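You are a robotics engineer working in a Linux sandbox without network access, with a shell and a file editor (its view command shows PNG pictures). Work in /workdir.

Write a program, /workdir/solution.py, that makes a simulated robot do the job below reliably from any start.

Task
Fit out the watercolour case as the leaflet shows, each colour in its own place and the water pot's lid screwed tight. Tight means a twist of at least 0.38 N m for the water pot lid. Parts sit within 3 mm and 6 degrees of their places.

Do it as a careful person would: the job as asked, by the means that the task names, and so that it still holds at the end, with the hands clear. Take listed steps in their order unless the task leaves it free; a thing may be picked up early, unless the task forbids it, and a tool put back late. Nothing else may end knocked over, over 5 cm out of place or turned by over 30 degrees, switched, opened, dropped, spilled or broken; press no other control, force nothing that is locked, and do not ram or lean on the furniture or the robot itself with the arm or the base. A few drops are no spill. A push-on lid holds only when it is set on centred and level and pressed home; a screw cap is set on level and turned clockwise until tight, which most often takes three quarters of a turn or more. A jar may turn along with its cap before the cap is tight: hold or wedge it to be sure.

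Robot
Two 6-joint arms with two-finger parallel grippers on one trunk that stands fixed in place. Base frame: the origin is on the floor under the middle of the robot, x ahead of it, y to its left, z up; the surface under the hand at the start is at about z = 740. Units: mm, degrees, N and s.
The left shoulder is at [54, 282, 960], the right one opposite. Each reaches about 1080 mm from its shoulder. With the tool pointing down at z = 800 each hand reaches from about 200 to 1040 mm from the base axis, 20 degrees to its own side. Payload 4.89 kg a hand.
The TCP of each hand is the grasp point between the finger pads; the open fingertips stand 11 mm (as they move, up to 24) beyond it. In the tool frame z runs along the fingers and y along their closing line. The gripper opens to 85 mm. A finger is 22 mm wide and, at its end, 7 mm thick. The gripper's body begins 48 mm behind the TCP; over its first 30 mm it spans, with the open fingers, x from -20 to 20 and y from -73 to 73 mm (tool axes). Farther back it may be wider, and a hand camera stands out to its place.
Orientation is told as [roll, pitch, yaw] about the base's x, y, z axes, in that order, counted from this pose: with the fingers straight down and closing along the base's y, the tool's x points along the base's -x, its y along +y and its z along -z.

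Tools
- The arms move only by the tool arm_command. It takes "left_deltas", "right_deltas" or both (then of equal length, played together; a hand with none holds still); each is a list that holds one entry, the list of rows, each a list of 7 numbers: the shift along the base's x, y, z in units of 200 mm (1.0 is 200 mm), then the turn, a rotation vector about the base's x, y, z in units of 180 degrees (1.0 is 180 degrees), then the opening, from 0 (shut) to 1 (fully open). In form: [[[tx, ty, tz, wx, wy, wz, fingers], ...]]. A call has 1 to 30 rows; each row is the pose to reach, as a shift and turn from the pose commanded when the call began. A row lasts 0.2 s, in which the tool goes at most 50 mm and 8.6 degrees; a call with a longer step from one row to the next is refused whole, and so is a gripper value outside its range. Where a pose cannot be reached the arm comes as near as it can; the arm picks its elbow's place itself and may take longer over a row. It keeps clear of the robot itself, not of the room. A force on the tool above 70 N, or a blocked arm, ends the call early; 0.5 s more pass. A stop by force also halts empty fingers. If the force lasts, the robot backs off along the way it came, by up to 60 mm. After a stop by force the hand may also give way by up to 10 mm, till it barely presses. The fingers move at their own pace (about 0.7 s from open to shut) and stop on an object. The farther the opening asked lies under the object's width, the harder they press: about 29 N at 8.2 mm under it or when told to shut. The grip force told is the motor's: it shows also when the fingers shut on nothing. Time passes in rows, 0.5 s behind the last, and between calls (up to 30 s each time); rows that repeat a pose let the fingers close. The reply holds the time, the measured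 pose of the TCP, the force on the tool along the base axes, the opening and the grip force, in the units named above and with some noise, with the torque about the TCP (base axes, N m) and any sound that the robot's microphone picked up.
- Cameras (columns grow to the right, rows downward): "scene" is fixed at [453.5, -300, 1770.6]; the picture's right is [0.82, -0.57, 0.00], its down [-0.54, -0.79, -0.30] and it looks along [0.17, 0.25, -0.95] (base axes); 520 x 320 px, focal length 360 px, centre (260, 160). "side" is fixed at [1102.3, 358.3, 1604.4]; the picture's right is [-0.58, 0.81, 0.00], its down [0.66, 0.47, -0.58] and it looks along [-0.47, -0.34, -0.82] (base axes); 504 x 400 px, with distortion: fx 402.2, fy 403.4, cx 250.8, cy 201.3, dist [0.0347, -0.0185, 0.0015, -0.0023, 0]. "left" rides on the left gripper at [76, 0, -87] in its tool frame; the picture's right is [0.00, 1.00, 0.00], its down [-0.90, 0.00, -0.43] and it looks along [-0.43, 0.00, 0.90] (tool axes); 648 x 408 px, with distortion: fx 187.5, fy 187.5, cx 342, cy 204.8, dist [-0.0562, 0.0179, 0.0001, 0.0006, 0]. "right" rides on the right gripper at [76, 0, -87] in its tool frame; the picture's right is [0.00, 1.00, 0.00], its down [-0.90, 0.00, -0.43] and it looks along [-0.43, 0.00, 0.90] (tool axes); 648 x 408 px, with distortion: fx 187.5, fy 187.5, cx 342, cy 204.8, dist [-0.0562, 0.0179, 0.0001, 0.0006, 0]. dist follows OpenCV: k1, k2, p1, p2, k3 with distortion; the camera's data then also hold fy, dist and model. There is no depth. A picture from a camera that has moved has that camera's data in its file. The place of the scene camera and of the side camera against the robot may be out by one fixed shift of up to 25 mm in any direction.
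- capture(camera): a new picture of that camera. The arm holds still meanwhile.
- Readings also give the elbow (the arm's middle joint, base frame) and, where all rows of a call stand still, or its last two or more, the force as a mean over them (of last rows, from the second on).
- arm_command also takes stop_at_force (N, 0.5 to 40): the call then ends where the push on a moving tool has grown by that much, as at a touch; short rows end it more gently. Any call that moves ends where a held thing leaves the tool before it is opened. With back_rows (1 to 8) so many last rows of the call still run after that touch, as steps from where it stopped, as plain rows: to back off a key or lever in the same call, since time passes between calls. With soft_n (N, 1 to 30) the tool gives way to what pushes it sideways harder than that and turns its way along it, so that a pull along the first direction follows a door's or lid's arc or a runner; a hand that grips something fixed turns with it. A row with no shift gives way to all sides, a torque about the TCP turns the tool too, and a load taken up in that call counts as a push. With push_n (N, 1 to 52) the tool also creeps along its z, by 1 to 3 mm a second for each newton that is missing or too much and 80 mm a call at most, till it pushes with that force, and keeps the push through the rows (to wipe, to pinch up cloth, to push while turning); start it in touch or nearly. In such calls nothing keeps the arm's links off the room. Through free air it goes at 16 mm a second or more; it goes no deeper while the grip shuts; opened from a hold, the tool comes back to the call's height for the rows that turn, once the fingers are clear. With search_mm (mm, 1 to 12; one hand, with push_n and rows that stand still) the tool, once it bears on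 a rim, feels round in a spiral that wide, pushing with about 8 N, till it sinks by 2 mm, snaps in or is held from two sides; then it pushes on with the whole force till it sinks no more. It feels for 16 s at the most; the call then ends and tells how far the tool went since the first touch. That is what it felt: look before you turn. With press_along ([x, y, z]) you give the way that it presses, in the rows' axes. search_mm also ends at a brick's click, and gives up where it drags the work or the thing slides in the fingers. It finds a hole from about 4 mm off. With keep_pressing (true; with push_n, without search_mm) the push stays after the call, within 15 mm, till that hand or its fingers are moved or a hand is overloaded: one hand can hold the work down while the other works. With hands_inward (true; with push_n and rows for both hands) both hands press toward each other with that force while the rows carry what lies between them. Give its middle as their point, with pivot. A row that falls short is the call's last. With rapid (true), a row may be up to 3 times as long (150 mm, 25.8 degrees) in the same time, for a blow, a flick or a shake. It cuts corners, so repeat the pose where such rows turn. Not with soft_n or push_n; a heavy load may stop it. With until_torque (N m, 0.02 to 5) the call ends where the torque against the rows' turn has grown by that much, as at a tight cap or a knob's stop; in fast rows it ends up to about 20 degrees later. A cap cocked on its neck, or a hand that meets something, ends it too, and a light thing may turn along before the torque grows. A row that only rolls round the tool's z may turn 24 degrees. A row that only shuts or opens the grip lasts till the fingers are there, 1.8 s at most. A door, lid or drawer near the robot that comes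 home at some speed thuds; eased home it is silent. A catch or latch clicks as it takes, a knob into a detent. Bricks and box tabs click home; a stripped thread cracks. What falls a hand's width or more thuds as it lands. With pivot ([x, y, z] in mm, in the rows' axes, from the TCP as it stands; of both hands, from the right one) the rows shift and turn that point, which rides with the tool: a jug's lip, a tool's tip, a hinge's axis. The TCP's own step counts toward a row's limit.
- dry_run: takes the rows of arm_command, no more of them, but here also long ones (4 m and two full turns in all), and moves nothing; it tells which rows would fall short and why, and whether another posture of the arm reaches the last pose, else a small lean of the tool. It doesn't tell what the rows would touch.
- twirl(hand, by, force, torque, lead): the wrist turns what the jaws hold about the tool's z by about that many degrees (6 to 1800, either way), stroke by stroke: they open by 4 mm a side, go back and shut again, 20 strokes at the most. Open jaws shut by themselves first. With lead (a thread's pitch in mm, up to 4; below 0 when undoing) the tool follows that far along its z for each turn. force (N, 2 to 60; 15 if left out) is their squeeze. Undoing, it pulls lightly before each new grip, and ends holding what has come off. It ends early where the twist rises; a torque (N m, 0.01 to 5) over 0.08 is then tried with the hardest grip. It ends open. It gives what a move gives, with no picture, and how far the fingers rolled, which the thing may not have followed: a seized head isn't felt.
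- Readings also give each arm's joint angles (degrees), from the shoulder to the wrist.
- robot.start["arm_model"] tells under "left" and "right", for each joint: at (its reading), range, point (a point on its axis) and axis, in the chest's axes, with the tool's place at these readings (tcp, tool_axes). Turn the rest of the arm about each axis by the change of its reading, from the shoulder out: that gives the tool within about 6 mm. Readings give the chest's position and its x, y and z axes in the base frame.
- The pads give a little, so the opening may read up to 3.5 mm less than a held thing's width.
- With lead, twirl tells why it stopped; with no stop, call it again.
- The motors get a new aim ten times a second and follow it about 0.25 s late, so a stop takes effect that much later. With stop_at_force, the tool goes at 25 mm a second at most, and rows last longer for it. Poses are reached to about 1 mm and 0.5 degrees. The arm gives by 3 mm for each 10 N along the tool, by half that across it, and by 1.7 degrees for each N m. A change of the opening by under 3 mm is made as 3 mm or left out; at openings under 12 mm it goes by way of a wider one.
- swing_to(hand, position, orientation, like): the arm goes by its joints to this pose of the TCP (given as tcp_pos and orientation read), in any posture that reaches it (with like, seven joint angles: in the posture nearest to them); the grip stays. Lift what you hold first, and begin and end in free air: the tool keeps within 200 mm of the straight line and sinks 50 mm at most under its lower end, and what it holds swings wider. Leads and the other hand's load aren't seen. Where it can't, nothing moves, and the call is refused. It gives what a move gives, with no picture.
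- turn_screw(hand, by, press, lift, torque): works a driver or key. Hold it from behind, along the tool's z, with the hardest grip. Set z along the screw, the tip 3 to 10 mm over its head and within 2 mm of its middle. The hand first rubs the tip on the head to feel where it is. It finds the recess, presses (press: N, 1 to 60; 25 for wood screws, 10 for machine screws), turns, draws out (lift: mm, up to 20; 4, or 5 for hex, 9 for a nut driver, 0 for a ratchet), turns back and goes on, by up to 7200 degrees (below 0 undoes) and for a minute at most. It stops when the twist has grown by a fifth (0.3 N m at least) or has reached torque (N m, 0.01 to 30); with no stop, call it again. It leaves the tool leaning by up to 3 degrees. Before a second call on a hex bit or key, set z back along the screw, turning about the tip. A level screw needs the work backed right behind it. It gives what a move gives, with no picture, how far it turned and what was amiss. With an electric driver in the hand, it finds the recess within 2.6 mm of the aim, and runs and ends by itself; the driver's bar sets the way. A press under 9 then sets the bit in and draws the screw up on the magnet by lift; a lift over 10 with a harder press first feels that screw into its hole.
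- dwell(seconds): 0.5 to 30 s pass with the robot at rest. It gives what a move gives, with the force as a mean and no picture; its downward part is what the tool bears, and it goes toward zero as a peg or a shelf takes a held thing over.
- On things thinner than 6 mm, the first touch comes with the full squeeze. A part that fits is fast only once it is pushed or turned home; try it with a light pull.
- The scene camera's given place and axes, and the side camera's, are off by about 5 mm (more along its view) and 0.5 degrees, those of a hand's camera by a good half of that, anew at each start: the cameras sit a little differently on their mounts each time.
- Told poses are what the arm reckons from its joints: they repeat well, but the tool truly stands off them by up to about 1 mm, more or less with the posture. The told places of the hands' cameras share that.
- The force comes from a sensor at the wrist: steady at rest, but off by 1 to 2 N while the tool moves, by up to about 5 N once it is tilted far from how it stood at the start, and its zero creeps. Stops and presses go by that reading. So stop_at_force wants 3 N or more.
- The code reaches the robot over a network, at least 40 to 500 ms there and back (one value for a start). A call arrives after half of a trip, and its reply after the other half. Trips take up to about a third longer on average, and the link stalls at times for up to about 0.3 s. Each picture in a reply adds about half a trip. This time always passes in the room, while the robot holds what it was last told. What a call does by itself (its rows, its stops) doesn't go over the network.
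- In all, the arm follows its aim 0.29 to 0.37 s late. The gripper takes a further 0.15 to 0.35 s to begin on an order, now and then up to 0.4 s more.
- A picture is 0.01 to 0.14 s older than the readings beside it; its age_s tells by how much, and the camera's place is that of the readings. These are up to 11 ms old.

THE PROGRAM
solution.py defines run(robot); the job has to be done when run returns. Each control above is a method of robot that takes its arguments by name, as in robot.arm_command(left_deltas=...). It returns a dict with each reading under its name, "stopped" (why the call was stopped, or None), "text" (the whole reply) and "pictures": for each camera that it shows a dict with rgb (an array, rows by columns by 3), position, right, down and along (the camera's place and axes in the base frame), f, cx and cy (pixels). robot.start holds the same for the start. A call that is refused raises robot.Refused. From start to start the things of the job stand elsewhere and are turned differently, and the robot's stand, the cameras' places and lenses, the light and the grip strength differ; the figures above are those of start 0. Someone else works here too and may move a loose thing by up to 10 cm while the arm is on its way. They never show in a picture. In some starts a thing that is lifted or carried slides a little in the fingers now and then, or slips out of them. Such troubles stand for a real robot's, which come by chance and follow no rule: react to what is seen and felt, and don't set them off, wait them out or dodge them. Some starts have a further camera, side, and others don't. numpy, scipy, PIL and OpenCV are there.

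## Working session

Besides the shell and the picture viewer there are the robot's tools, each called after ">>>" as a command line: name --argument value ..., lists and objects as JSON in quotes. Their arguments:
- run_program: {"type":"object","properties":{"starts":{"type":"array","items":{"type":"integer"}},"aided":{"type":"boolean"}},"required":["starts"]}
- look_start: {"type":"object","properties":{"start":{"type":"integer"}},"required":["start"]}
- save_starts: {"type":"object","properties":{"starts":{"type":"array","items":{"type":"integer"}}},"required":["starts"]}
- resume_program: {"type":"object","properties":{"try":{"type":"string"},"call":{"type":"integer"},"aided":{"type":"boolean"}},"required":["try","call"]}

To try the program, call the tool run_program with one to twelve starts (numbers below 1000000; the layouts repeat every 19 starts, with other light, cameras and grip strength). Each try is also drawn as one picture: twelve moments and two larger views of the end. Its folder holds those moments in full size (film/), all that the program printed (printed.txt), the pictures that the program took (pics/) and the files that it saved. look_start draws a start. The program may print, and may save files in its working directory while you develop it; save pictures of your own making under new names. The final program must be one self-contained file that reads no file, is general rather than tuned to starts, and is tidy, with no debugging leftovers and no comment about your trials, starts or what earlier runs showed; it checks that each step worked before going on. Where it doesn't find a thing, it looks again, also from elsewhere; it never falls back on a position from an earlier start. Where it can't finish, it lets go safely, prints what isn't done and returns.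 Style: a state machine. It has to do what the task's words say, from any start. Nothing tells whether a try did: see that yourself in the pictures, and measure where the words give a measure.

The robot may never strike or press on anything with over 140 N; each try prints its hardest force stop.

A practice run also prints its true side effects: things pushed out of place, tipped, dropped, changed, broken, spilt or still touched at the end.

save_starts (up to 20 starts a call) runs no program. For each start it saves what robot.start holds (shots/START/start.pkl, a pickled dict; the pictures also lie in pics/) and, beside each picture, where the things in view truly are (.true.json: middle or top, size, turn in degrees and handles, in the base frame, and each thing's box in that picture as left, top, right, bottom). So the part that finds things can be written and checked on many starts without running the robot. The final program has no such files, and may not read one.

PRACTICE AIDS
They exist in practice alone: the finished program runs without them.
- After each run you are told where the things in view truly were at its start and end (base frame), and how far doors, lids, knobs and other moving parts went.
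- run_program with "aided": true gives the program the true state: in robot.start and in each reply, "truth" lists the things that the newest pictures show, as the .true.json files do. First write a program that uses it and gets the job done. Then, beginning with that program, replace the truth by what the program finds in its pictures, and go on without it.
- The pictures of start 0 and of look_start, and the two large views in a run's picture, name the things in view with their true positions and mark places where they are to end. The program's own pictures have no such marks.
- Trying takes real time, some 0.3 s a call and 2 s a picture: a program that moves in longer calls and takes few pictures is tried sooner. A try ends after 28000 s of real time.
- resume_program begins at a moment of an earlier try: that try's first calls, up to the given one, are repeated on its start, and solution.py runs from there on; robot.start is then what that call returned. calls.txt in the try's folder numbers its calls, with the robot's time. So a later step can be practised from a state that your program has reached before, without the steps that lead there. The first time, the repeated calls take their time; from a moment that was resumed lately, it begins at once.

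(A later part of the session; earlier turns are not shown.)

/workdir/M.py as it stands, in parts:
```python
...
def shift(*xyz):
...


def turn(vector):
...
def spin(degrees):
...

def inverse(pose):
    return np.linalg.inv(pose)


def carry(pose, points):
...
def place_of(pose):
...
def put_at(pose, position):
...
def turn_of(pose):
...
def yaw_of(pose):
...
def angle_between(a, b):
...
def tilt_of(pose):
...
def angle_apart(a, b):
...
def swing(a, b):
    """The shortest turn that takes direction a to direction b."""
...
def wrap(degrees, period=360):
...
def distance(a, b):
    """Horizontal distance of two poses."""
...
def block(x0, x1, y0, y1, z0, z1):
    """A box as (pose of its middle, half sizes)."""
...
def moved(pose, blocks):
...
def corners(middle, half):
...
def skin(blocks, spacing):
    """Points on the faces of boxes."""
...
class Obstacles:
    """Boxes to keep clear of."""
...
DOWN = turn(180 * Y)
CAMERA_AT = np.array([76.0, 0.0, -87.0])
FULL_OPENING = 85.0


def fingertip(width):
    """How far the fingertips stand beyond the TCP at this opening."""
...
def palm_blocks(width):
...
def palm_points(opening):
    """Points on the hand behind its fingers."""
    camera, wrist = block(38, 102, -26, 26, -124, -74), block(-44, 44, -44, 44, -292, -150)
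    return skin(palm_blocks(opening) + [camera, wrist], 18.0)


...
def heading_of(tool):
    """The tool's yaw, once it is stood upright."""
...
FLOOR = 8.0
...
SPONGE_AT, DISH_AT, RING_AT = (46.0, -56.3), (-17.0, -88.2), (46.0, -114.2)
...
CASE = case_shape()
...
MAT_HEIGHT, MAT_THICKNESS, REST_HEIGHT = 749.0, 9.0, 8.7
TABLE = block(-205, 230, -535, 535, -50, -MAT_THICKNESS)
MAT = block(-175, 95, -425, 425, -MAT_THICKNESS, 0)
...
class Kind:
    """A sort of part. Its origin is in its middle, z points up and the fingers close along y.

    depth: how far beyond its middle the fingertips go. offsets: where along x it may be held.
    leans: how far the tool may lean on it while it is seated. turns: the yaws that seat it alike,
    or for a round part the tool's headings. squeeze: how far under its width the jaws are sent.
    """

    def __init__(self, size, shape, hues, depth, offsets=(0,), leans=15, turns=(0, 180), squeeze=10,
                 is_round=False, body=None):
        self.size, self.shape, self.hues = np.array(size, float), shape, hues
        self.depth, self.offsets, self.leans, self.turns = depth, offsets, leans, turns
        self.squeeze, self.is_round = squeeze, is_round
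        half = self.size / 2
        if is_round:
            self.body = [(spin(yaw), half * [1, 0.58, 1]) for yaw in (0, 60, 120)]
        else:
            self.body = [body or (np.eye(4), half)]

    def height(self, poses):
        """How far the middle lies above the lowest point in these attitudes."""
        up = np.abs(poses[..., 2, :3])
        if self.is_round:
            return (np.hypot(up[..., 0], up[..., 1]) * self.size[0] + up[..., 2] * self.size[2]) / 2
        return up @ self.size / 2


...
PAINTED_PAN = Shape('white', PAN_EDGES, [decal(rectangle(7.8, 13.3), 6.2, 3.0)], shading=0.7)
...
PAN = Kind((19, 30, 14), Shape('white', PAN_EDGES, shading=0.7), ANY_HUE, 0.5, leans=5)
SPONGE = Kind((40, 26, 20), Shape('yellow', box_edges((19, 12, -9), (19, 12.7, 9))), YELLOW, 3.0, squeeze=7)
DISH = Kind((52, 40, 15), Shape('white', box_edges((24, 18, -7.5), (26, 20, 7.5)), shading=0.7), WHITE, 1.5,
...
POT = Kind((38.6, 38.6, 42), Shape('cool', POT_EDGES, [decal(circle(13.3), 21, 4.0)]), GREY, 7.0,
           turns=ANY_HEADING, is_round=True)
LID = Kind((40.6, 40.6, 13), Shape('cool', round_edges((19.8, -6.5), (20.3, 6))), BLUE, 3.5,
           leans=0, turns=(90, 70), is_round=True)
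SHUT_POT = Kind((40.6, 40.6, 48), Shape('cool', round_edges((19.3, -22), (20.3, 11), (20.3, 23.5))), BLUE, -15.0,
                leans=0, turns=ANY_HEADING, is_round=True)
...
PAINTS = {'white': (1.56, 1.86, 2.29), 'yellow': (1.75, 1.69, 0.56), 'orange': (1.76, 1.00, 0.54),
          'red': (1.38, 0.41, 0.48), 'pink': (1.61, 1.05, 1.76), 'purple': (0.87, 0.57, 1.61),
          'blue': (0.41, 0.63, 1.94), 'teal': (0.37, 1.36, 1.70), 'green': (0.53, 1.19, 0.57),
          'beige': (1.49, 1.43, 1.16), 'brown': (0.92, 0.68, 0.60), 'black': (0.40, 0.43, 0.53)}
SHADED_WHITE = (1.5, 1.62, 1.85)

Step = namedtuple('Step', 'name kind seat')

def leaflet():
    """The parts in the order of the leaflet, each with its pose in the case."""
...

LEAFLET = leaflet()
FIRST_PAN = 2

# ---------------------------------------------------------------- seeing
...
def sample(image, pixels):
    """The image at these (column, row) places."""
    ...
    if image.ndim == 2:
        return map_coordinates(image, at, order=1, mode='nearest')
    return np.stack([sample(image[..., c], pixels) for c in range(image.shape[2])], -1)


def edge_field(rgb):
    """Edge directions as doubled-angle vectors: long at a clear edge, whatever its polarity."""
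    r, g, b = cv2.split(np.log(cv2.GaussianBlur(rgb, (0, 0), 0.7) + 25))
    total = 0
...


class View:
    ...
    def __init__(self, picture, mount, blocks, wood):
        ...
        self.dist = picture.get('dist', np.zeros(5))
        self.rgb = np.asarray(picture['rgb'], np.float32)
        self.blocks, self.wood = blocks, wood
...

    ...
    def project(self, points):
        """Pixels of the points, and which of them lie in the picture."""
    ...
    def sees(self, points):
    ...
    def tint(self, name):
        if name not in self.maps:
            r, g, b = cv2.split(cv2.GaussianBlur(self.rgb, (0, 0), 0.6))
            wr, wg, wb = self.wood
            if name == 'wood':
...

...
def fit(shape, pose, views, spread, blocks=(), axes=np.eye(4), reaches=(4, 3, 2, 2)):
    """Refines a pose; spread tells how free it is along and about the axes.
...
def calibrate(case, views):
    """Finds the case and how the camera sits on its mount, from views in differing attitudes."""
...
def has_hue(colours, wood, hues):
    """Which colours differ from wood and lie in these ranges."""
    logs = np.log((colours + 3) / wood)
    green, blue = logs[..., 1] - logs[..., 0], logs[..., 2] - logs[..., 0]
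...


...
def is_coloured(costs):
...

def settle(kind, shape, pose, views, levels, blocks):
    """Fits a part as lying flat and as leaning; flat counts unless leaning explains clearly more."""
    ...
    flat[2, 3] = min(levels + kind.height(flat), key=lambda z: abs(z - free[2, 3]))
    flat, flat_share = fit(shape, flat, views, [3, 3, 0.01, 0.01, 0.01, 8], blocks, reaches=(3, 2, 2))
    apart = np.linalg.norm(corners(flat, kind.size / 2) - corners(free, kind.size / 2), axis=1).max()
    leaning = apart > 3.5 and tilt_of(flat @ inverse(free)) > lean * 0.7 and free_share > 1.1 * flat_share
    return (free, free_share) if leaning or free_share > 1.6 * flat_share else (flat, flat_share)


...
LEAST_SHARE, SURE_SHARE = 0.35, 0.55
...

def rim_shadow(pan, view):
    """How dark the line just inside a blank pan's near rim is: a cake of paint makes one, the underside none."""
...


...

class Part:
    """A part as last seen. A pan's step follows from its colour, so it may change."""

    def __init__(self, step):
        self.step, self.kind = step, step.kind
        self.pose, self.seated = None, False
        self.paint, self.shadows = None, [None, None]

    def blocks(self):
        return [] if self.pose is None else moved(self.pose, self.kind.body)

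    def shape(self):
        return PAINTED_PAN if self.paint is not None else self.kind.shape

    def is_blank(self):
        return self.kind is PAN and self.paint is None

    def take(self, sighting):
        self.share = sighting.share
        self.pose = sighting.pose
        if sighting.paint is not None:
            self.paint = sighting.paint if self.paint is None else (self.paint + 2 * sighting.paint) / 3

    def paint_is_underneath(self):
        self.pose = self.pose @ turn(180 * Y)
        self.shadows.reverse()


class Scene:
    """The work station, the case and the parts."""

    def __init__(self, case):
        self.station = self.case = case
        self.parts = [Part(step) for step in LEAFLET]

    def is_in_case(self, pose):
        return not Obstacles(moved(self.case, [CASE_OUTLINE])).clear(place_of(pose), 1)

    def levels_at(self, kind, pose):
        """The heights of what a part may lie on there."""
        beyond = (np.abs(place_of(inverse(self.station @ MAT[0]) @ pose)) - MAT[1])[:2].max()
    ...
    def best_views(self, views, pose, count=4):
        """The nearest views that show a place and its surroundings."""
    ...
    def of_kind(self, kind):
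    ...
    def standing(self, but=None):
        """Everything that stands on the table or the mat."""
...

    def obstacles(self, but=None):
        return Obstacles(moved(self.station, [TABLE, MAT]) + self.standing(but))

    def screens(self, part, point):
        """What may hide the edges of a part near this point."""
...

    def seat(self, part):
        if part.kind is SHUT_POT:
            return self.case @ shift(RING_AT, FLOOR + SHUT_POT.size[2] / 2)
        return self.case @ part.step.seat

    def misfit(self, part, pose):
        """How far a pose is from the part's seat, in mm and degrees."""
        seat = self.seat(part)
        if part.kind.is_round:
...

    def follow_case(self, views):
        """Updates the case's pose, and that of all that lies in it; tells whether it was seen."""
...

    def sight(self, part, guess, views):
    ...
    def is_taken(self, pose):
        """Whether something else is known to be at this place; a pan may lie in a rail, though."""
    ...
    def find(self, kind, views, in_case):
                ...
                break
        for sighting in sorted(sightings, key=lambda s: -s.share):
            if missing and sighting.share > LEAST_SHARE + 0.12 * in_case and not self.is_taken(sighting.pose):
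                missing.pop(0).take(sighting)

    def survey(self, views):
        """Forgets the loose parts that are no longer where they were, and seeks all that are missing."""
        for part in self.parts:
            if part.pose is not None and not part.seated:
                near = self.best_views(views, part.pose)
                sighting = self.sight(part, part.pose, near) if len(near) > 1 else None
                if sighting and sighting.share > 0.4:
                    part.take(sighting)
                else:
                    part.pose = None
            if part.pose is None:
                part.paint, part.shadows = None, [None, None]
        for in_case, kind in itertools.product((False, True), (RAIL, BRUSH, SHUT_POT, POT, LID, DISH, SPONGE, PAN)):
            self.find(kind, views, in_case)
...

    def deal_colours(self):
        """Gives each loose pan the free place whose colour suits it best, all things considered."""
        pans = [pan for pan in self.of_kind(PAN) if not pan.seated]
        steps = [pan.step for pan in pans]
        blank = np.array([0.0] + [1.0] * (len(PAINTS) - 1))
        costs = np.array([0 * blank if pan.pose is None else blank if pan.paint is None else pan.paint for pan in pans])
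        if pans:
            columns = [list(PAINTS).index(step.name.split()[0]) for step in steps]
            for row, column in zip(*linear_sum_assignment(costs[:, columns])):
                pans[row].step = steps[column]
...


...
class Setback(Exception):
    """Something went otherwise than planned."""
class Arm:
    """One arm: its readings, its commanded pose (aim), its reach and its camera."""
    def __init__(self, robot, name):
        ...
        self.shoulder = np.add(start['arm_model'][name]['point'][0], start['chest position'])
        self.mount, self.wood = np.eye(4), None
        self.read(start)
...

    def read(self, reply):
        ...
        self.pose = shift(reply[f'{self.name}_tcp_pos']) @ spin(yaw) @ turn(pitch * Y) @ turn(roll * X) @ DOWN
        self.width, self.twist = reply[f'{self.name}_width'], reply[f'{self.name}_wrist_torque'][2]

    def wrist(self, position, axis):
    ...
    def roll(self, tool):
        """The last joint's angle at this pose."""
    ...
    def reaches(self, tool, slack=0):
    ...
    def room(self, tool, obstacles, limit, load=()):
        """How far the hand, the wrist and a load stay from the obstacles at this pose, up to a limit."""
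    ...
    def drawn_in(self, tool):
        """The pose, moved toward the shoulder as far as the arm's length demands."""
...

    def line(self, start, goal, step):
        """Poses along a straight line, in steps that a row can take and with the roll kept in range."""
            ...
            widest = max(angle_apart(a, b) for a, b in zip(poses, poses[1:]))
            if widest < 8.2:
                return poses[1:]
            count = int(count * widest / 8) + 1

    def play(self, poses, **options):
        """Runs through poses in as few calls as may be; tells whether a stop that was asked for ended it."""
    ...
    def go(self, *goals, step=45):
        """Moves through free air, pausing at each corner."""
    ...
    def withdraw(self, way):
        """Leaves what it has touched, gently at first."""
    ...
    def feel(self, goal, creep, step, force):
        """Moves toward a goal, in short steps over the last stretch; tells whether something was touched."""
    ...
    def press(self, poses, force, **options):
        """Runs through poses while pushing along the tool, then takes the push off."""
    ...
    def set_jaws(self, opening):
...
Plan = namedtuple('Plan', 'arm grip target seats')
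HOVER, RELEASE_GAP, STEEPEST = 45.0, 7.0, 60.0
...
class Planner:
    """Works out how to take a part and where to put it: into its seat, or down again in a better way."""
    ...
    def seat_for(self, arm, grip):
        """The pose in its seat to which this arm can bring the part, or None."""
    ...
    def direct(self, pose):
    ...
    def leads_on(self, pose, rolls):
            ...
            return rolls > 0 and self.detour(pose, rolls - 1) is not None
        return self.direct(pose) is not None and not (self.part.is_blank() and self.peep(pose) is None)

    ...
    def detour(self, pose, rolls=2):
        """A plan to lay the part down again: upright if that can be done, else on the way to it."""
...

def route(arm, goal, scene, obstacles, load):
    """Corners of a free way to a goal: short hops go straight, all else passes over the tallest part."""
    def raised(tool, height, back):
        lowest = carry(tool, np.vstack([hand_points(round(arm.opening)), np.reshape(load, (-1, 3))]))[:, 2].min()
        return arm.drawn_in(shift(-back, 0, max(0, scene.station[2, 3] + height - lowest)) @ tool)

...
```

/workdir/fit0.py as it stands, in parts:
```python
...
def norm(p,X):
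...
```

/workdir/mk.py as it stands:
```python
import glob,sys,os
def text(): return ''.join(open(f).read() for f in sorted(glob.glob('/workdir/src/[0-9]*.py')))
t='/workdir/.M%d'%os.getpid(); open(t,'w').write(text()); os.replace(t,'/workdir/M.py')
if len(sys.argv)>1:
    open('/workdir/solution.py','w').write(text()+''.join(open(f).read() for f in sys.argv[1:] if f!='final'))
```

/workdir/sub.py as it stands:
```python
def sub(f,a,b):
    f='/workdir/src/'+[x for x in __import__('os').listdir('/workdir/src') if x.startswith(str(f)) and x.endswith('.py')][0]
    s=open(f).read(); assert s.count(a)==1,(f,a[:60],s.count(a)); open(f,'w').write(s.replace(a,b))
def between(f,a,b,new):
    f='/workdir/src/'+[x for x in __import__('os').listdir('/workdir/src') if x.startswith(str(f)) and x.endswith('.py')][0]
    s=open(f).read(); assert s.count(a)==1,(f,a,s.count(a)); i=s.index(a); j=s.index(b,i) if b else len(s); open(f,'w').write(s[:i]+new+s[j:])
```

```bash
cd /workdir && cat >> src/8_plan.py <<'E'


def vantage(arm, point, height, obstacles):
    """A pose from which the arm's camera looks down on a point from about this height, or None."""
    for back, up in itertools.product(range(20, 300, 30), (0, 40)):
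        lean = max(0, np.degrees(np.arctan2(back, height + up)) - 15)
        tool = shift(point + [-back, 0, height + up]) @ turn(-lean * Y) @ DOWN @ shift(-CAMERA_AT)
        if arm.reaches(tool) and arm.room(tool, obstacles, 25) >= 25:
            return tool
    return None


Clamp = namedtuple('Clamp', 'pot holder headings')


def plan_clamp(planner, left, right, grip):
    """Where the right hand can hold the pot out by its lid for the left to take it, and the stroke it then has."""
    for spot, height, heading in itertools.product(planner.spots, (62, 81), (-25, -35, -45, -55, -15)):
        foot = shift(place_of(spot) + height * Z) @ spin(heading)
        pot = foot @ shift(SHUT_POT.size[2] / 2 * Z)
        holder = foot @ shift(8, 0, 18) @ turn(-65 * Y) @ DOWN @ shift(11, 0, -fingertip(36))
        turners = {yaw: put_at(spin(heading + yaw) @ DOWN, place_of(pot @ grip.pose)) for yaw in range(225, 134, -10)}
        headings = [heading + yaw for yaw, tool in turners.items()
                    if right.reaches(tool) and right.roll(tool) > 0 and right.room(tool, planner.obstacles, 8) >= 8]
        if len(headings) > 7 and all(left.reaches(tool) and left.room(tool, planner.obstacles, 8) >= 8
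                                     for tool in (holder, holder @ shift(-100 * Z))):
            return Clamp(pot, holder, (headings[0], headings[-1]))
    return None
E
cat > src/9_job.py <<'E'


# ---------------------------------------------------------------- the job

MOST_SETBACKS, MOST_TRIES, MOST_SEARCHES = 40, 14, 4
TIGHT = 0.55


class Job:
    """The state machine: each state is a method that gives the next state, or None at the end."""

    def __init__(self, robot):
        self.arms = self.left, self.right = Arm(robot, 'left'), Arm(robot, 'right')
        self.scene = self.part = self.plan = self.clamp = self.lost_at = None
        self.holding = False
        self.setbacks = self.searches = self.inspections = 0

    def run(self):
        state = self.set_up
        while state:
            try:
                state = state()
            except Setback as setback:
                print(f'Setback{f" with the {self.part.step.name}" if self.part else ""}: {setback}')
                self.setbacks += 1
                if self.setbacks > MOST_SETBACKS + 3:
                    break
                state = self.recover if self.scene else self.set_up
        undone = [part.step.name for part in self.scene.parts if not part.seated] if self.scene else ['everything']
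        print(f'Not done: {", ".join(undone)}.' if undone else 'The case is fitted out.')

    # ------------------------------------------------------------ moving about

    def move(self, arm, goal, extra=()):
        """Takes an arm to a goal, with what it holds and round all that is known."""
        carrying = self.holding and arm is self.plan.arm
        load = carry(inverse(self.plan.grip.pose), skin(self.part.kind.body, 12.0)) if carrying else ()
        obstacles = self.scene.obstacles(but=self.part if self.holding else None, extra=extra)
        arm.go(*route(arm, goal, self.scene.station[2, 3], obstacles, load))

    def park(self, arm):
        place = shift(480, 520 * arm.side, 1050) @ DOWN
        if distance(arm.aim, place) > 10:
            self.move(arm, place) if self.scene else arm.go(place)

    def travel(self, arm, goal):
        self.park(self.right if arm is self.left else self.left)
        self.move(arm, goal)

    def tour(self, arm, points, height):
        """Pictures of points, which are given in the station's frame."""
        views = []
        arm.opening = FULL_OPENING
        for x, y in points:
            tool = vantage(arm, carry(self.scene.station, [x, y, 0]), height, self.scene.obstacles())
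            if tool is not None:
                self.travel(arm, tool)
                views.append(arm.look())
        return views

    def sweep(self, arm, height=210, offset=0):
        """Pictures of an arm's half of the table."""
        rows = [(-110, y) for y in (60, 190, 320, 450)] + [(60, y) for y in (450, 320, 190, 60)]
        return self.tour(arm, [(x + offset / 2, arm.side * (y - offset)) for x, y in rows], height)

    def views_of(self, pose, reach, height):
        """Pictures from round a place."""
        x, y, _ = place_of(inverse(self.scene.station) @ pose)
        arm = min(self.arms, key=lambda a: np.linalg.norm(a.shoulder - place_of(pose)))
        return self.tour(arm, [(min(x + reach * i, 90), y + 1.2 * reach * j)
                               for i, j in ((-1, -1), (-1, 1), (1, 1), (1, -1))], height)

    # ------------------------------------------------------------ finding things

    def find_case(self, arm):
        views = []
        for x, y in ((560, 150), (620, -40), (700, 60)):
            arm.go(shift(x, y * arm.side, 1150 + 0.5 * (x - 560)) @ DOWN @ shift(-CAMERA_AT))
            views.append(arm.look())
            for guess in itertools.islice(spot(CASE, views, (350, 1050, -500, 500), MAT_HEIGHT, range(-180, 180, 4), 3), 3):
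                case, share = fit(CASE, guess, views, [20, 20, 6, 0.01, 0.01, 5], reaches=(5, 4, 3, 2, 2))
                if share > 0.4:
                    return put_at(case, [*case[:2, 3], MAT_HEIGHT])
        raise Setback('the case is not in sight')

    def study_case(self, arm, case):
        """Calibrates the arm's camera on the case and notes the mat's colour; gives the case and the pictures."""
        views, s = [], arm.side
        for x, y, z, heading, lean in ((-50, 20, 200, 0, (0, 0)), (-20, 60, 200, -100, (0, 0)), (-20, -20, 200, 70, (0, 0)),
                                       (-130, 40, 180, -20, (0, -25)), (-40, 140, 200, 0, (-25 * s, 0))):
            arm.go(arm.drawn_in(shift(place_of(case) + [x, y * s, z]) @ turn([*lean, 0]) @ spin(heading * s)
                                @ DOWN @ shift(-CAMERA_AT)))
            views.append(arm.look())
        case, arm.mount, share = calibrate(case, views)
        if share < 0.4:
            raise Setback('the case was not seen clearly')
        mat = carry(case, [[x, s * y, 0] for x in range(-160, 80, 12) for y in range(170, 410, 12)])
        arm.wood = np.median(np.vstack([sample(view.rgb, view.project(mat[view.sees(mat)])[0]) for view in views]), 0)
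        for view in views:
            view.wood = arm.wood
        return case, views

    def set_up(self):
        self.scene, views = None, []
        self.park(self.right)
        case = self.find_case(self.left)
        for arm in self.arms:
            if self.scene:
                self.park(self.left)
            case, pictures = self.study_case(arm, case)
            self.scene = self.scene or Scene(case)
            views += pictures + self.sweep(arm)
        self.scene.survey(views)
        return self.choose

    def seek(self):
        """Looks for what is missing: round where it was lost, else over the whole table, each time from elsewhere."""
        self.searches += 1
        if self.lost_at is not None:
            views, self.lost_at = self.views_of(self.lost_at, 55, 200), None
        else:
            height, offset = ((190, 40), (160, -20), (220, 65))[self.searches % 3]
            views = [view for arm in self.arms for view in self.sweep(arm, height, offset)]
        self.scene.follow_case(self.scene.best_views(views, self.scene.case))
        self.scene.survey(views)
        return self.choose

    # ------------------------------------------------------------ taking a part

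    def next_part(self):
        """The leaflet's next part; but before any pan is seated, all pans are to show their colour."""
        loose = [part for part in self.scene.parts if not part.seated]
        doubtful = [part for part in loose if part.pose is not None and part.is_doubtful()]
        return doubtful[0] if doubtful and loose[0].kind is PAN else loose[0]

    def choose(self):
        if all(part.seated for part in self.scene.parts):
            return self.inspect
        self.part = part = self.next_part()
        missing = any(other.pose is None for other in self.scene.parts)
        if (missing and self.searches < 2) or ((part.pose is None or part.is_miscast()) and self.searches < MOST_SEARCHES):
            return self.seek
        part.tries += 1
        return self.finish if part.pose is None or part.tries > MOST_TRIES else self.look

    def make_plan(self):
        part, planner = self.part, Planner(self.scene, self.arms, self.part)
        self.plan = (not part.is_doubtful() and planner.direct(part.pose)) or planner.detour(part.pose)
        if not self.plan:
            self.scene.refute(part)
            raise Setback('no way to take it')
        return self.plan.arm, part.pose @ self.plan.grip.pose @ shift(-HOVER * Z)

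    def look(self):
        """Measures the part from beside and from above the place of the grip."""
        part, scene = self.part, self.scene
        arm, hover = self.make_plan()
        arm.opening, obstacles, views = self.plan.grip.opening, scene.obstacles(), []
        asides = sorted((shift(30 * Z) @ hover @ shift(0, y, 0) for y in (75, -75)), key=lambda tool: distance(tool, arm.aim))
        asides += [shift(30 * Z) @ hover @ shift(x, 0, 0) for x in (-70, 50)] + [shift(-60, 0, 40) @ hover]
        asides = (arm.drawn_in(tool) for tool in asides)
        for tool in [*itertools.islice((t for t in asides if arm.reaches(t) and arm.room(t, obstacles, 15) >= 15), 1), hover]:
            self.travel(arm, tool)
            views.append(arm.look())
        sighting = scene.sight(part, part.pose, views)
        if sighting.share < LEAST_SHARE + 0.07:
            scene.refute(part)
            self.lost_at = hover
            raise Setback('it is not where it was seen')
        part.take(sighting)
        scene.deal_colours()
        if part is not self.next_part():
            return self.choose
        if part.is_blank() and tilt_of(part.pose) < 8 and Planner(scene, self.arms, part).peep(part.pose):
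            return self.peep
        taker, start = self.make_plan()
        return self.take if taker is arm and distance(start, hover) < 15 and angle_apart(start, hover) < 25 else self.choose

    def peep(self):
        """Tells a pan of white paint from one that lies upside down."""
        pan = self.part
        arm, tool = Planner(self.scene, self.arms, pan).peep(pan.pose)
        self.travel(arm, tool)
        view = arm.look()
        pose, share = fit(PAN.shape, pan.pose, [view], [1, 1, 0.01, 0.01, 0.01, 2], reaches=(6, 4, 3))
        if share > 0.2:
            pan.take_shadow(rim_shadow(pose, view))
            self.scene.deal_colours()
        return self.choose

    def holds(self):
        arm, grip, kind = self.plan.arm, self.plan.grip, self.part.kind
        return arm.squeeze > 1.5 and -kind.give < arm.width - grip.width < 2.5

    def take(self):
        part, (arm, grip, _, _) = self.part, self.plan
        tool = part.pose @ grip.pose
        arm.opening = grip.opening
        arm.go(tool @ shift((10 - HOVER) * Z))
        if arm.feel(tool, 16, 2.5, 6) and np.linalg.norm(place_of(tool - arm.pose)) > 2:
            arm.withdraw(-35 * tool[:3, 2])
            raise Setback('the fingers met something')
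        arm.set_jaws(grip.width - part.kind.squeeze)
        if not self.holds():
            self.let_go(arm, grip.opening)
            raise Setback('the grip missed')
        self.holding = True
        arm.withdraw(40 * Z)
        return self.bring

    def let_go(self, arm, opening):
        arm.set_jaws(opening)
        self.holding = False
        arm.withdraw(HOVER * Z)

    # ------------------------------------------------------------ putting it down

    def bring(self):
        """Takes the part over its target; over a seat, looks at the case and at how the part sits in the hand."""
        part, scene, (arm, grip, target, seats) = self.part, self.scene, self.plan
        self.travel(arm, shift(25 * Z) @ target @ grip.pose)
        if not self.holds():
            raise Setback('it left the fingers')
        if not seats:
            return self.lay
        part.pose, view = arm.pose @ inverse(grip.pose), arm.look()
        if not scene.follow_case([view]):
            raise Setback('the case is not where it was')
        if part.kind is LID:
            scene.refresh(scene.of_kind(POT)[0], [view])
        grip = grip._replace(pose=inverse(held_pose(part, arm.pose, view)) @ arm.pose)
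        self.plan = Plan(arm, grip, Planner(scene, self.arms, part).seat_for(arm, grip), True)
        if self.plan.target is None:
            raise Setback('it slid too far in the fingers')
        if np.linalg.norm(place_of(shift(25 * Z) @ self.plan.target @ grip.pose - arm.pose)) > 12:
            part.tries += 1
            return self.bring if part.tries <= MOST_TRIES else self.recover
        return self.start_lid if part.kind is LID else self.seat

    def lower(self, depth):
        """Lowers the part on its target till it touches; gives how far above the target it then is."""
        arm, grip, target, _ = self.plan
        tool = target @ grip.pose
        arm.go(shift(18 * Z) @ tool)
        arm.feel(shift(-depth * Z) @ tool, 8 + depth, 1, 4)
        return arm.pose[2, 3] - tool[2, 3]

    def lay(self):
        part, (arm, grip, target, _) = self.part, self.plan
        self.lower(3)
        part.pose = lying_flat(part.kind, target, [self.scene.station[2, 3]])
        self.let_go(arm, grip.width + RELEASE_GAP)
        return self.choose

    def seat(self):
        part, (arm, grip, target, _) = self.part, self.plan
        height = self.lower(3)
        if height > 2:
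            arm.press([arm.aim] * 3, 8, search_mm=4)
            height = arm.pose[2, 3] - (target @ grip.pose)[2, 3]
        part.pose = target
        self.let_go(arm, grip.width + RELEASE_GAP)
        return self.check

    def check(self):
        """Makes sure that the part lies in its seat."""
        part, scene, arm = self.part, self.scene, self.plan.arm
        views = [arm.look()]
        if not scene.is_seated(part, views):
            views += self.views_of(part.pose, 40, 170)
            if not scene.is_seated(part, views):
                self.lost_at = part.pose
                scene.survey(views)
                raise Setback('it does not lie in its seat')
        scene.note_seated(part)
        self.searches = 0
        return self.choose

    # ------------------------------------------------------------ the lid

    def start_lid(self):
        """Turns the lid on the pot in its ring till it has sunk into the thread, so that the pot hangs on it."""
        arm, grip, target, _ = self.plan
        if abs(self.lower(4)) > 3.5:
            arm.withdraw(25 * Z)
            raise Setback('it did not come to rest on the pot')
        rest = arm.pose[2, 3]
        for _ in range(3):
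            start = arm.aim
            arm.press([start @ spin(yaw) for yaw in np.arange(7.5, 211, 7.5)], 10)
            if rest - arm.pose[2, 3] > 3:
                break
            arm.set_jaws(grip.opening)
            arm.go(start)
            arm.set_jaws(grip.width - LID.squeeze)
        else:
            arm.withdraw(25 * Z)
            raise Setback('it does not find the thread')
        self.part = self.scene.join_lid_and_pot(arm.pose @ inverse(grip.pose))
        self.plan = Plan(arm, grip._replace(pose=inverse(self.part.pose) @ arm.pose), None, False)
        arm.withdraw(60 * Z)
        return self.clamp_pot

    def hand_blocks(self, arm):
        return moved(arm.aim, palm_blocks(FULL_OPENING) + HOUSING + moved(inverse(self.plan.grip.pose), SHUT_POT.body))

    def clamp_pot(self):
        """The left hand takes the pot that hangs from the right."""
        left, right, grip = self.left, self.right, self.plan.grip
        left.opening = 56
        clamp = plan_clamp(Planner(self.scene, self.arms, self.part), left, right, grip)
        if not clamp:
            raise Setback('no room for both hands')
        tool = clamp.pot @ grip.pose
        self.travel(right, spin_about(tool, np.mean(clamp.headings) - heading_of(tool)))
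        self.move(left, clamp.holder @ shift(-100 * Z), self.hand_blocks(right))
        self.clamp = clamp
        if left.feel(clamp.holder, 30, 3, 6):
            raise Setback('the left fingers met something')
        left.set_jaws(0)
        if not 32 < left.width < 41:
            raise Setback('the pot does not hang on its lid')
        return self.tighten

    def tighten(self):
        """Turns the lid stroke by stroke till the twist is well over what counts as tight."""
        arm, (first, last) = self.right, self.clamp.headings
        place = place_of(arm.aim) + 2.5 * Z
        for stroke in range(16):
            begin, end = (shift(place - min(1.5, 0.25 * stroke) * Z) @ spin(yaw) @ DOWN for yaw in (first, last))
            arm.set_jaws(50)
            arm.go(begin)
            arm.set_jaws(0)
            slack = arm.twist
            if arm.play(arm.line(begin, end, 45, 5) + [end], until_torque=0.15):
                while abs(arm.twist - slack) < TIGHT and wrap(heading_of(arm.aim) - last) > 0:
                    arm.play([arm.aim @ spin(2)] * 2)
                if abs(arm.twist - slack) >= TIGHT:
                    self.part.is_tight = True
                    return self.hand_back
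        raise Setback('the lid does not get tight')

    def unclamp(self):
        self.left.set_jaws(56)
        self.left.withdraw(-100 * self.left.aim[:3, 2])
        self.clamp = None
        self.move(self.left, shift(480, 520, 1050) @ DOWN, self.hand_blocks(self.right))

    def hand_back(self):
        """The right hand takes the shut pot over, to put it back into its ring."""
        arm, clamp = self.right, self.clamp
        arm.set_jaws(50)
        arm.go(put_at(spin(np.mean(clamp.headings)) @ DOWN, place_of(arm.aim)))
        arm.set_jaws(0)
        grip = self.plan.grip._replace(pose=inverse(clamp.pot) @ arm.pose)
        self.plan = Plan(arm, grip, Planner(self.scene, self.arms, self.part).seat_for(arm, grip), True)
        self.unclamp()
        if self.plan.target is None:
            raise Setback('no way back to the ring')
        return self.bring

    # ------------------------------------------------------------ setbacks and the end

    def recover(self):
        """Lays down what is still held, or notes where it was lost."""
        if self.clamp:
            self.right.set_jaws(0)
            self.unclamp()
        if self.holding:
            part, (arm, grip, _, _) = self.part, self.plan
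            arm.play([arm.aim])
            part.pose = arm.pose @ inverse(grip.pose)
            if self.holds():
                planner = Planner(self.scene, self.arms, part)
                rests = itertools.chain.from_iterable(planner.rests(arm, grip, roll) for roll in (0, 90, -90, 180))
                self.plan = Plan(arm, grip, next(rests, [None])[0], False)
                if self.plan.target is not None and self.setbacks <= MOST_SETBACKS + 1:
                    return self.bring
                arm.feel(shift(-200 * Z) @ arm.aim, 200, 3, 4)
            self.lost_at, part.pose = part.pose, None
            self.let_go(arm, grip.opening)
        return self.choose if self.setbacks < MOST_SETBACKS else self.finish

    def inspect(self):
        """Looks the whole case over once more."""
        self.part, self.inspections = None, self.inspections + 1
        views = self.views_of(self.scene.case, 55, 180)
        self.scene.follow_case(views)
        for part in self.scene.parts:
            part.seated = self.scene.is_seated(part, self.scene.best_views(views, part.pose))
        if all(part.seated for part in self.scene.parts) or self.inspections > 2:
            return self.finish
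        self.scene.survey(views)
        return self.choose

    def finish(self):
        for arm in self.arms:
            self.park(arm)
        return None


def run(robot):
    Job(robot).run()
E
python - <<'E'
from sub import *
sub(2,'''    camera, wrist = block(38, 102, -26, 26, -124, -74), block(-44, 44, -44, 44, -292, -150)
    return skin(palm_blocks(opening) + [camera, wrist], 18.0)''','''    return skin(palm_blocks(opening) + HOUSING, 18.0)''')
sub(2,'FULL_OPENING = 85.0\n','FULL_OPENING = 85.0\nHOUSING = [block(38, 102, -26, 26, -124, -74), block(-44, 44, -44, 44, -292, -150)]\n')
sub(2,'def inverse(pose)','''def spin_about(pose, degrees):
    """The pose, turned about the upright through its origin."""
    return put_at(spin(degrees) @ pose, place_of(pose))


def inverse(pose)''')
sub(3,"squeeze=10,\n                 is_round=False, body=None):","squeeze=10,\n                 give=4.5, is_round=False, body=None):")
sub(3,"self.squeeze, self.is_round = squeeze, is_round","self.squeeze, self.give, self.is_round = squeeze, give, is_round")
sub(3,"squeeze=7)","squeeze=7, give=7)")
sub(3,"under its width the jaws are sent.\n","under its width the jaws are sent,\n    give: how far under it they may then stand.\n")
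sub(3,"turns=(90, 70), is_round","turns=(110, 90), is_round")
sub(3,"\nFIRST_PAN = 2","")
sub(4,"return map_coordinates(image, at, order=1, mode='nearest')","return map_coordinates(image, at, np.float32, order=1, mode='nearest')")
sub(4,"np.log(cv2.GaussianBlur(rgb, (0, 0), 0.7) + 25)","np.log(cv2.GaussianBlur(np.float32(rgb), (0, 0), 0.7) + 25)")
sub(4,"np.asarray(picture['rgb'], np.float32)","np.ascontiguousarray(picture['rgb'], np.uint8)")
sub(4,"cv2.split(cv2.GaussianBlur(self.rgb, (0, 0), 0.6))\n            wr, wg, wb = self.wood","cv2.split(cv2.GaussianBlur(np.float32(self.rgb), (0, 0), 0.6))\n            wr, wg, wb = map(float, self.wood)")
sub(4,"np.log((colours + 3) / wood)","np.log((colours + 3.0) / wood)")
sub(7,"self.mount, self.wood = np.eye(4), None","self.mount, self.wood = np.eye(4), np.ones(3)")
sub(7,"        self.width, self.twist = reply[f'{self.name}_width'], reply[f'{self.name}_wrist_torque'][2]\n",
"        self.width, self.squeeze = reply[f'{self.name}_width'], reply[f'{self.name}_grasp_force']\n        self.twist = reply[f'{self.name}_wrist_torque'][2]\n")
sub(7,"def line(self, start, goal, step):","def line(self, start, goal, step, arc=8):")
sub(7,"if widest < 8.2:","if widest < arc + 0.2:")
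sub(7,"widest / 8)","widest / arc)")
sub(8,"def route(arm, goal, scene, obstacles, load):","def route(arm, goal, ground, obstacles, load):")
sub(8,"scene.station[2, 3] + height - lowest","ground + height - lowest")
sub(8,"return self.direct(pose) is not None and not (self.part.is_blank() and self.peep(pose) is None)","return self.direct(pose) is not None and not (self.part.is_blank() and self.peep(pose) is None)")
between(5,'def settle','    flat, flat_share = fit','''def lying_flat(kind, pose, levels):
    """The nearest pose in which a part lies flat on one of these levels."""
    up = pose[2, :3]
    axis = np.eye(3)[np.abs(up).argmax()] * np.sign(up[np.abs(up).argmax()])
    if kind.is_round and abs(up[2]) < 0.7:
        axis = up * [1, 1, 0]
    flat = put_at(swing(pose[:3, :3] @ axis, Z) @ pose, place_of(pose))
    flat[2, 3] = min(levels + kind.height(flat), key=lambda z: abs(z - pose[2, 3]))
    return flat


def apart(kind, a, b):
    """How far any corner of a part lies apart in two poses."""
    return np.linalg.norm(corners(a, kind.size / 2) - corners(b, kind.size / 2), axis=1).max()


def settle(kind, shape, pose, views, levels, blocks):
    """Fits a part as lying flat and as leaning; flat counts unless leaning explains clearly more."""
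    lean = 8 if kind.size[0] < 100 else 1.5
    free, free_share = fit(shape, pose, views, [3, 3, 3, lean, lean, 8], blocks, reaches=(5, 3, 2, 2))
    flat = lying_flat(kind, free, levels)
''')
between(5,"    apart = np.linalg.norm(corners(flat","    return (free, free_share) if leaning","    leaning = apart(kind, flat, free) > 3.5 and tilt_of(flat @ inverse(free)) > 0.7 * lean and free_share > 1.1 * flat_share\n")
sub(5,'def rim_shadow','''def held_pose(part, tool, view):
    """Where a held part is: about where it was gripped, unless the picture shows clearly that it slid."""
    firm, firm_share = fit(part.shape(), part.pose, [view], [1, 0.3, 0.2, 0.1, 0.2, 0.3], axes=tool, reaches=(3, 2, 2))
    slid, slid_share = fit(part.shape(), part.pose, [view], [4, 0.3, 4, 0.3, 6, 0.3], axes=tool, reaches=(9, 6, 4, 2, 2))
    if slid_share > max(1.25 * firm_share, LEAST_SHARE) and apart(part.kind, firm, slid) > 2:
        return slid
    return firm if firm_share > LEAST_SHARE else part.pose


def rim_shadow''')
between(6,'class Part','class Scene','''class Part:
    """A part as last seen. A pan's step follows from its colour, so it may change."""

    def __init__(self, step):
        self.step, self.kind = step, step.kind
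        self.pose, self.seated, self.is_tight, self.tries = None, False, False, 0
        self.paint, self.shadows = None, [None, None]

    def blocks(self):
        return [] if self.pose is None else moved(self.pose, self.kind.body)

    def shape(self):
        return PAINTED_PAN if is_coloured(self.paint) else self.kind.shape

    def colour(self):
        return list(PAINTS).index(self.step.name.split()[0])

    def is_blank(self):
        return self.kind is PAN and self.paint is None

    def is_doubtful(self):
        """Whether this is a pan that has yet to show its paint from above."""
        return self.kind is PAN and (self.paint is None or tilt_of(self.pose) > 45)

    def is_miscast(self):
        """Whether this is a pan that was dealt a colour which suits it badly."""
        return self.kind is PAN and not self.is_doubtful() and self.paint[self.colour()] > self.paint.min() + 1

    def take(self, sighting):
        self.share = sighting.share
        self.pose = sighting.pose
        if sighting.paint is not None:
            self.paint = (self.paint + 2 * sighting.paint) / 3 if is_coloured(self.paint) else sighting.paint

    def take_shadow(self, shadow):
        """Decides by a blank pan's rim shadow whether its top is white paint or its underside."""
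        self.shadows[0], other = shadow, self.shadows[1]
        if shadow > 0.07 or (other is not None and shadow >= other):
            self.paint = 3 * BLANK_COSTS
        else:
            self.pose = self.pose @ turn(180 * Y)
            self.shadows.reverse()


''')
sub(3,"SHADED_WHITE = (1.5, 1.62, 1.85)\n","SHADED_WHITE = (1.5, 1.62, 1.85)\nBLANK_COSTS = np.array([0.0] + [1.0] * (len(PAINTS) - 1))\n")
sub(6,"        self.parts = [Part(step) for step in LEAFLET]\n","        self.parts = [Part(step) for step in LEAFLET]\n        self.refuted = []\n")
sub(6,'''    def obstacles(self, but=None):
        return Obstacles(moved(self.station, [TABLE, MAT]) + self.standing(but))
''','''    def obstacles(self, but=None, extra=()):
        return Obstacles(moved(self.station, [TABLE, MAT]) + self.standing(but) + list(extra))
''')
between(6,'    def seat(self','    def misfit','''    def seat(self, part):
        if part.kind is LID:
            pot = self.of_kind(POT)[0]
            return self.case @ part.step.seat if not pot.seated else shift(*place_of(pot.pose - self.seat(pot))[:2], 0) \\
                @ self.case @ part.step.seat
        return self.case @ part.step.seat

''')
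sub(6,'    def follow_case','''    def measure(self, part, views):
        """A part's pose near where it is thought to be, and the share of its edges that bear it out."""
        blocks = self.screens(part, place_of(part.pose))
        return fit(part.shape(), part.pose, views, [1.5, 1.5, 0.7, 2, 2, 3], blocks, reaches=(4, 3, 2))

    def refresh(self, part, views):
        pose, share = fit(part.shape(), part.pose, views, [0.5, 0.5, 0.01, 0.01, 0.01, 0.01], self.screens(part, place_of(part.pose)))
        if share > SURE_SHARE:
            part.pose = pose

    def is_seated(self, part, views):
        return True

    def note_seated(self, part):
        part.seated = True

    def join_lid_and_pot(self, lid_pose):
        """From now on the two are one part."""
        pot, lid = self.of_kind(POT)[0], self.of_kind(LID)[0]
        shut = Part(SHUT_POT_STEP)
        shut.pose = put_at(lid_pose, [*lid_pose[:2, 3], self.seat(shut)[2, 3]])
        self.parts[self.parts.index(pot):self.parts.index(lid) + 1] = [shut]
        return shut

    def refute(self, part):
        self.refuted.append((part.kind, part.pose))
        part.pose = None

    def follow_case''')
sub(3,"LEAFLET = leaflet()","LEAFLET = leaflet()\nSHUT_POT_STEP = Step('shut water pot', SHUT_POT, shift(RING_AT, FLOOR + SHUT_POT.size[2] / 2))")
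sub(6,'''        for sighting in sorted(sightings, key=lambda s: -s.share):
            if missing and sighting.share > LEAST_SHARE + 0.12 * in_case and not self.is_taken(sighting.pose):
''','''        for sighting in sorted(sightings, key=lambda s: -s.share):
            doubted = any(other is kind and distance(pose, sighting.pose) < 12 for other, pose in self.refuted)
            if missing and sighting.share > LEAST_SHARE + 0.12 * in_case and not (doubted or self.is_taken(sighting.pose)):
''')
between(6,'    def survey','        for in_case, kind','''    def survey(self, views):
        """Forgets the loose parts that the views show to be gone, and seeks all that are missing."""
        for part in self.parts:
            near = [] if part.pose is None or part.seated else self.best_views(views, part.pose)
            if len(near) > 1 and np.linalg.norm(near[1].eye - place_of(part.pose)) < 300:
                sighting = self.sight(part, part.pose, near)
                part.take(sighting)
                if sighting.share < LEAST_SHARE:
                    part.pose = None
            if part.pose is None:
                part.paint, part.shadows = None, [None, None]
''')
between(6,'    def deal_colours','','''    def deal_colours(self):
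        """Gives each loose pan the free place whose colour suits it best, all things considered."""
        places = [i for i, part in enumerate(self.parts) if part.kind is PAN and not part.seated]
        pans = [self.parts[i] for i in places]
        steps, colours = [pan.step for pan in pans], [pan.colour() for pan in pans]
        costs = [BLANK_COSTS * (pan.pose is not None) if pan.paint is None else pan.paint for pan in pans]
        for row, column in zip(*linear_sum_assignment(np.reshape(costs, (-1, len(PAINTS)))[:, colours])):
            pans[row].step, self.parts[places[column]] = steps[column], pans[row]
''')
E
cat > shim.py <<'E'


# ======== dev shim
import pickle as _pk, time as _tm, traceback as _tb
_log=open('log.txt','w'); _V=[]; _S={'state':'','t':0,'truth':{},'n':0}
def _L(*a): print('%6.1f'%_S['t'],*a,file=_log,flush=True)
def _p(T): return 'None' if T is None else '(%.1f %.1f %.1f|t%.1f y%.1f)'%(*place_of(T),tilt_of(T),yaw_of(T))
def _t(T): return '(%.1f %.1f %.1f|t%.1f h%.1f)'%(*place_of(T),angle_between(T[:3,2],-Z),heading_of(T))
class _R:
    def __init__(s,r): s.r=r; s.start=r.start; s.Refused=r.Refused
    def arm_command(s,**k):
        h='left' if 'left_deltas' in k else 'right'; r=s.r.arm_command(**k); _S['t']=r['t']; _S['n']+=1; rows=k[h+'_deltas'][0]
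        _L('   #%d'%_S['n'],h[0],len(rows),{a:b for a,b in k.items() if 'deltas' not in a} or '','o%.0f'%(rows[-1][6]*85),r[h+'_tcp_pos'],r[h+'_orientation'],'F',r[h+'_force'],'T',r[h+'_wrist_torque'],'w',r[h+'_width'],r[h+'_grasp_force'],r['stopped'] or '',
           ' '.join(l for l in r['text'].split('\n') if any(w in l for w in('sound','search','short','felt','heard','note'))))
        return r
    def capture(s,**k):
        r=s.r.capture(**k); _S['n']+=1; _S['truth']=r.get('truth'); _S['pic']=r['pictures'][k['camera']]; return r
_look=Arm.look
def _lk(a):
    v=_look(a); j=_S['job']; p=j.part; sc=j.scene
    _V.append(dict(n=_S['n'],hand=a.name,pic={k:x for k,x in _S['pic'].items() if k!='rgb'},mount=a.mount,wood=a.wood,tool=a.pose,width=a.width,state=_S['state'],truth=_S['truth'],
        part=p and p.step.name,case=sc and sc.case,station=sc and sc.station,parts=sc and [(q.step.name,q.pose,q.seated,q.paint) for q in sc.parts],plan=j.plan and (j.plan.grip.pose,j.plan.target,j.plan.seats)))
    _L('   #%d pic'%_S['n'],a.name); _pk.dump(_V,open('V.pkl','wb')); return v
Arm.look=_lk
def _near(T):
    c=[t for t in (_S['truth'] or []) if 'case' not in t['name']]
    if not c or T is None: return ''
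    t=min(c,key=lambda t:np.linalg.norm(t['centre']-place_of(T))); e=place_of(T)-t['centre']
    return 'TRUE %s e%s t%s y%s'%(t['name'],e.round(1),t['tilt'],t['yaw']) if np.linalg.norm(e)<25 else ''
def _wrap(name):
    f=getattr(Job,name)
    def g(j):
        _S['state']=name; _L(name,j.part and j.part.step.name,'cpu%.0f'%_tm.process_time())
        try: r=f(j)
        except Setback as e: _L('  SETBACK',e); raise
        if name in('set_up','seek'):
            _L('  case',_p(j.scene.case),'mounts',[place_of(a.mount).round(1) for a in j.arms])
            for q in j.scene.parts: _L('    ',q.step.name,_p(q.pose),'%.2f'%getattr(q,'share',0),'blank' if q.is_blank() else '')
        if name=='look': _L('  seen',_p(j.part.pose),'%.2f'%j.part.share,_near(j.part.pose),'plan',j.plan.arm.name,j.plan.seats,_t(j.part.pose@j.plan.grip.pose),'>',_t(j.plan.target@j.plan.grip.pose),j.plan.grip[1:])
        if name=='peep': _L('  shadows',j.part.shadows)
        return r
    setattr(Job,name,g)
for _n in 'set_up seek look peep take bring lay seat check start_lid clamp_pot tighten hand_back recover inspect finish'.split(): _wrap(_n)
_hp=held_pose
def held_pose(part,tool,view):
    r=_hp(part,tool,view); d=inverse(tool)@r@inverse(part.pose)@tool
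    _L('  held',(inverse(tool)@r-inverse(tool)@part.pose)[:3,3].round(1),turn_of(d).round(1),_near(r),'case',_p(_S['job'].scene.case)); return r
_lw=Job.lower
def _lower(j,d):
    h=_lw(j,d); _L('  height %.1f'%h); return h
Job.lower=_lower
def run(robot):
    j=_S['job']=Job(_R(robot))
    try: j.run()
    except Exception: _L(_tb.format_exc()); print(_tb.format_exc()[-600:])
    print('t',_S['t'],'cpu',round(_tm.process_time()))
E
python mk.py shim.py; python -c "import solution"; python -m pyflakes M.py 2>&1 | head
```

```text
python3.13: No module named pyflakes
```

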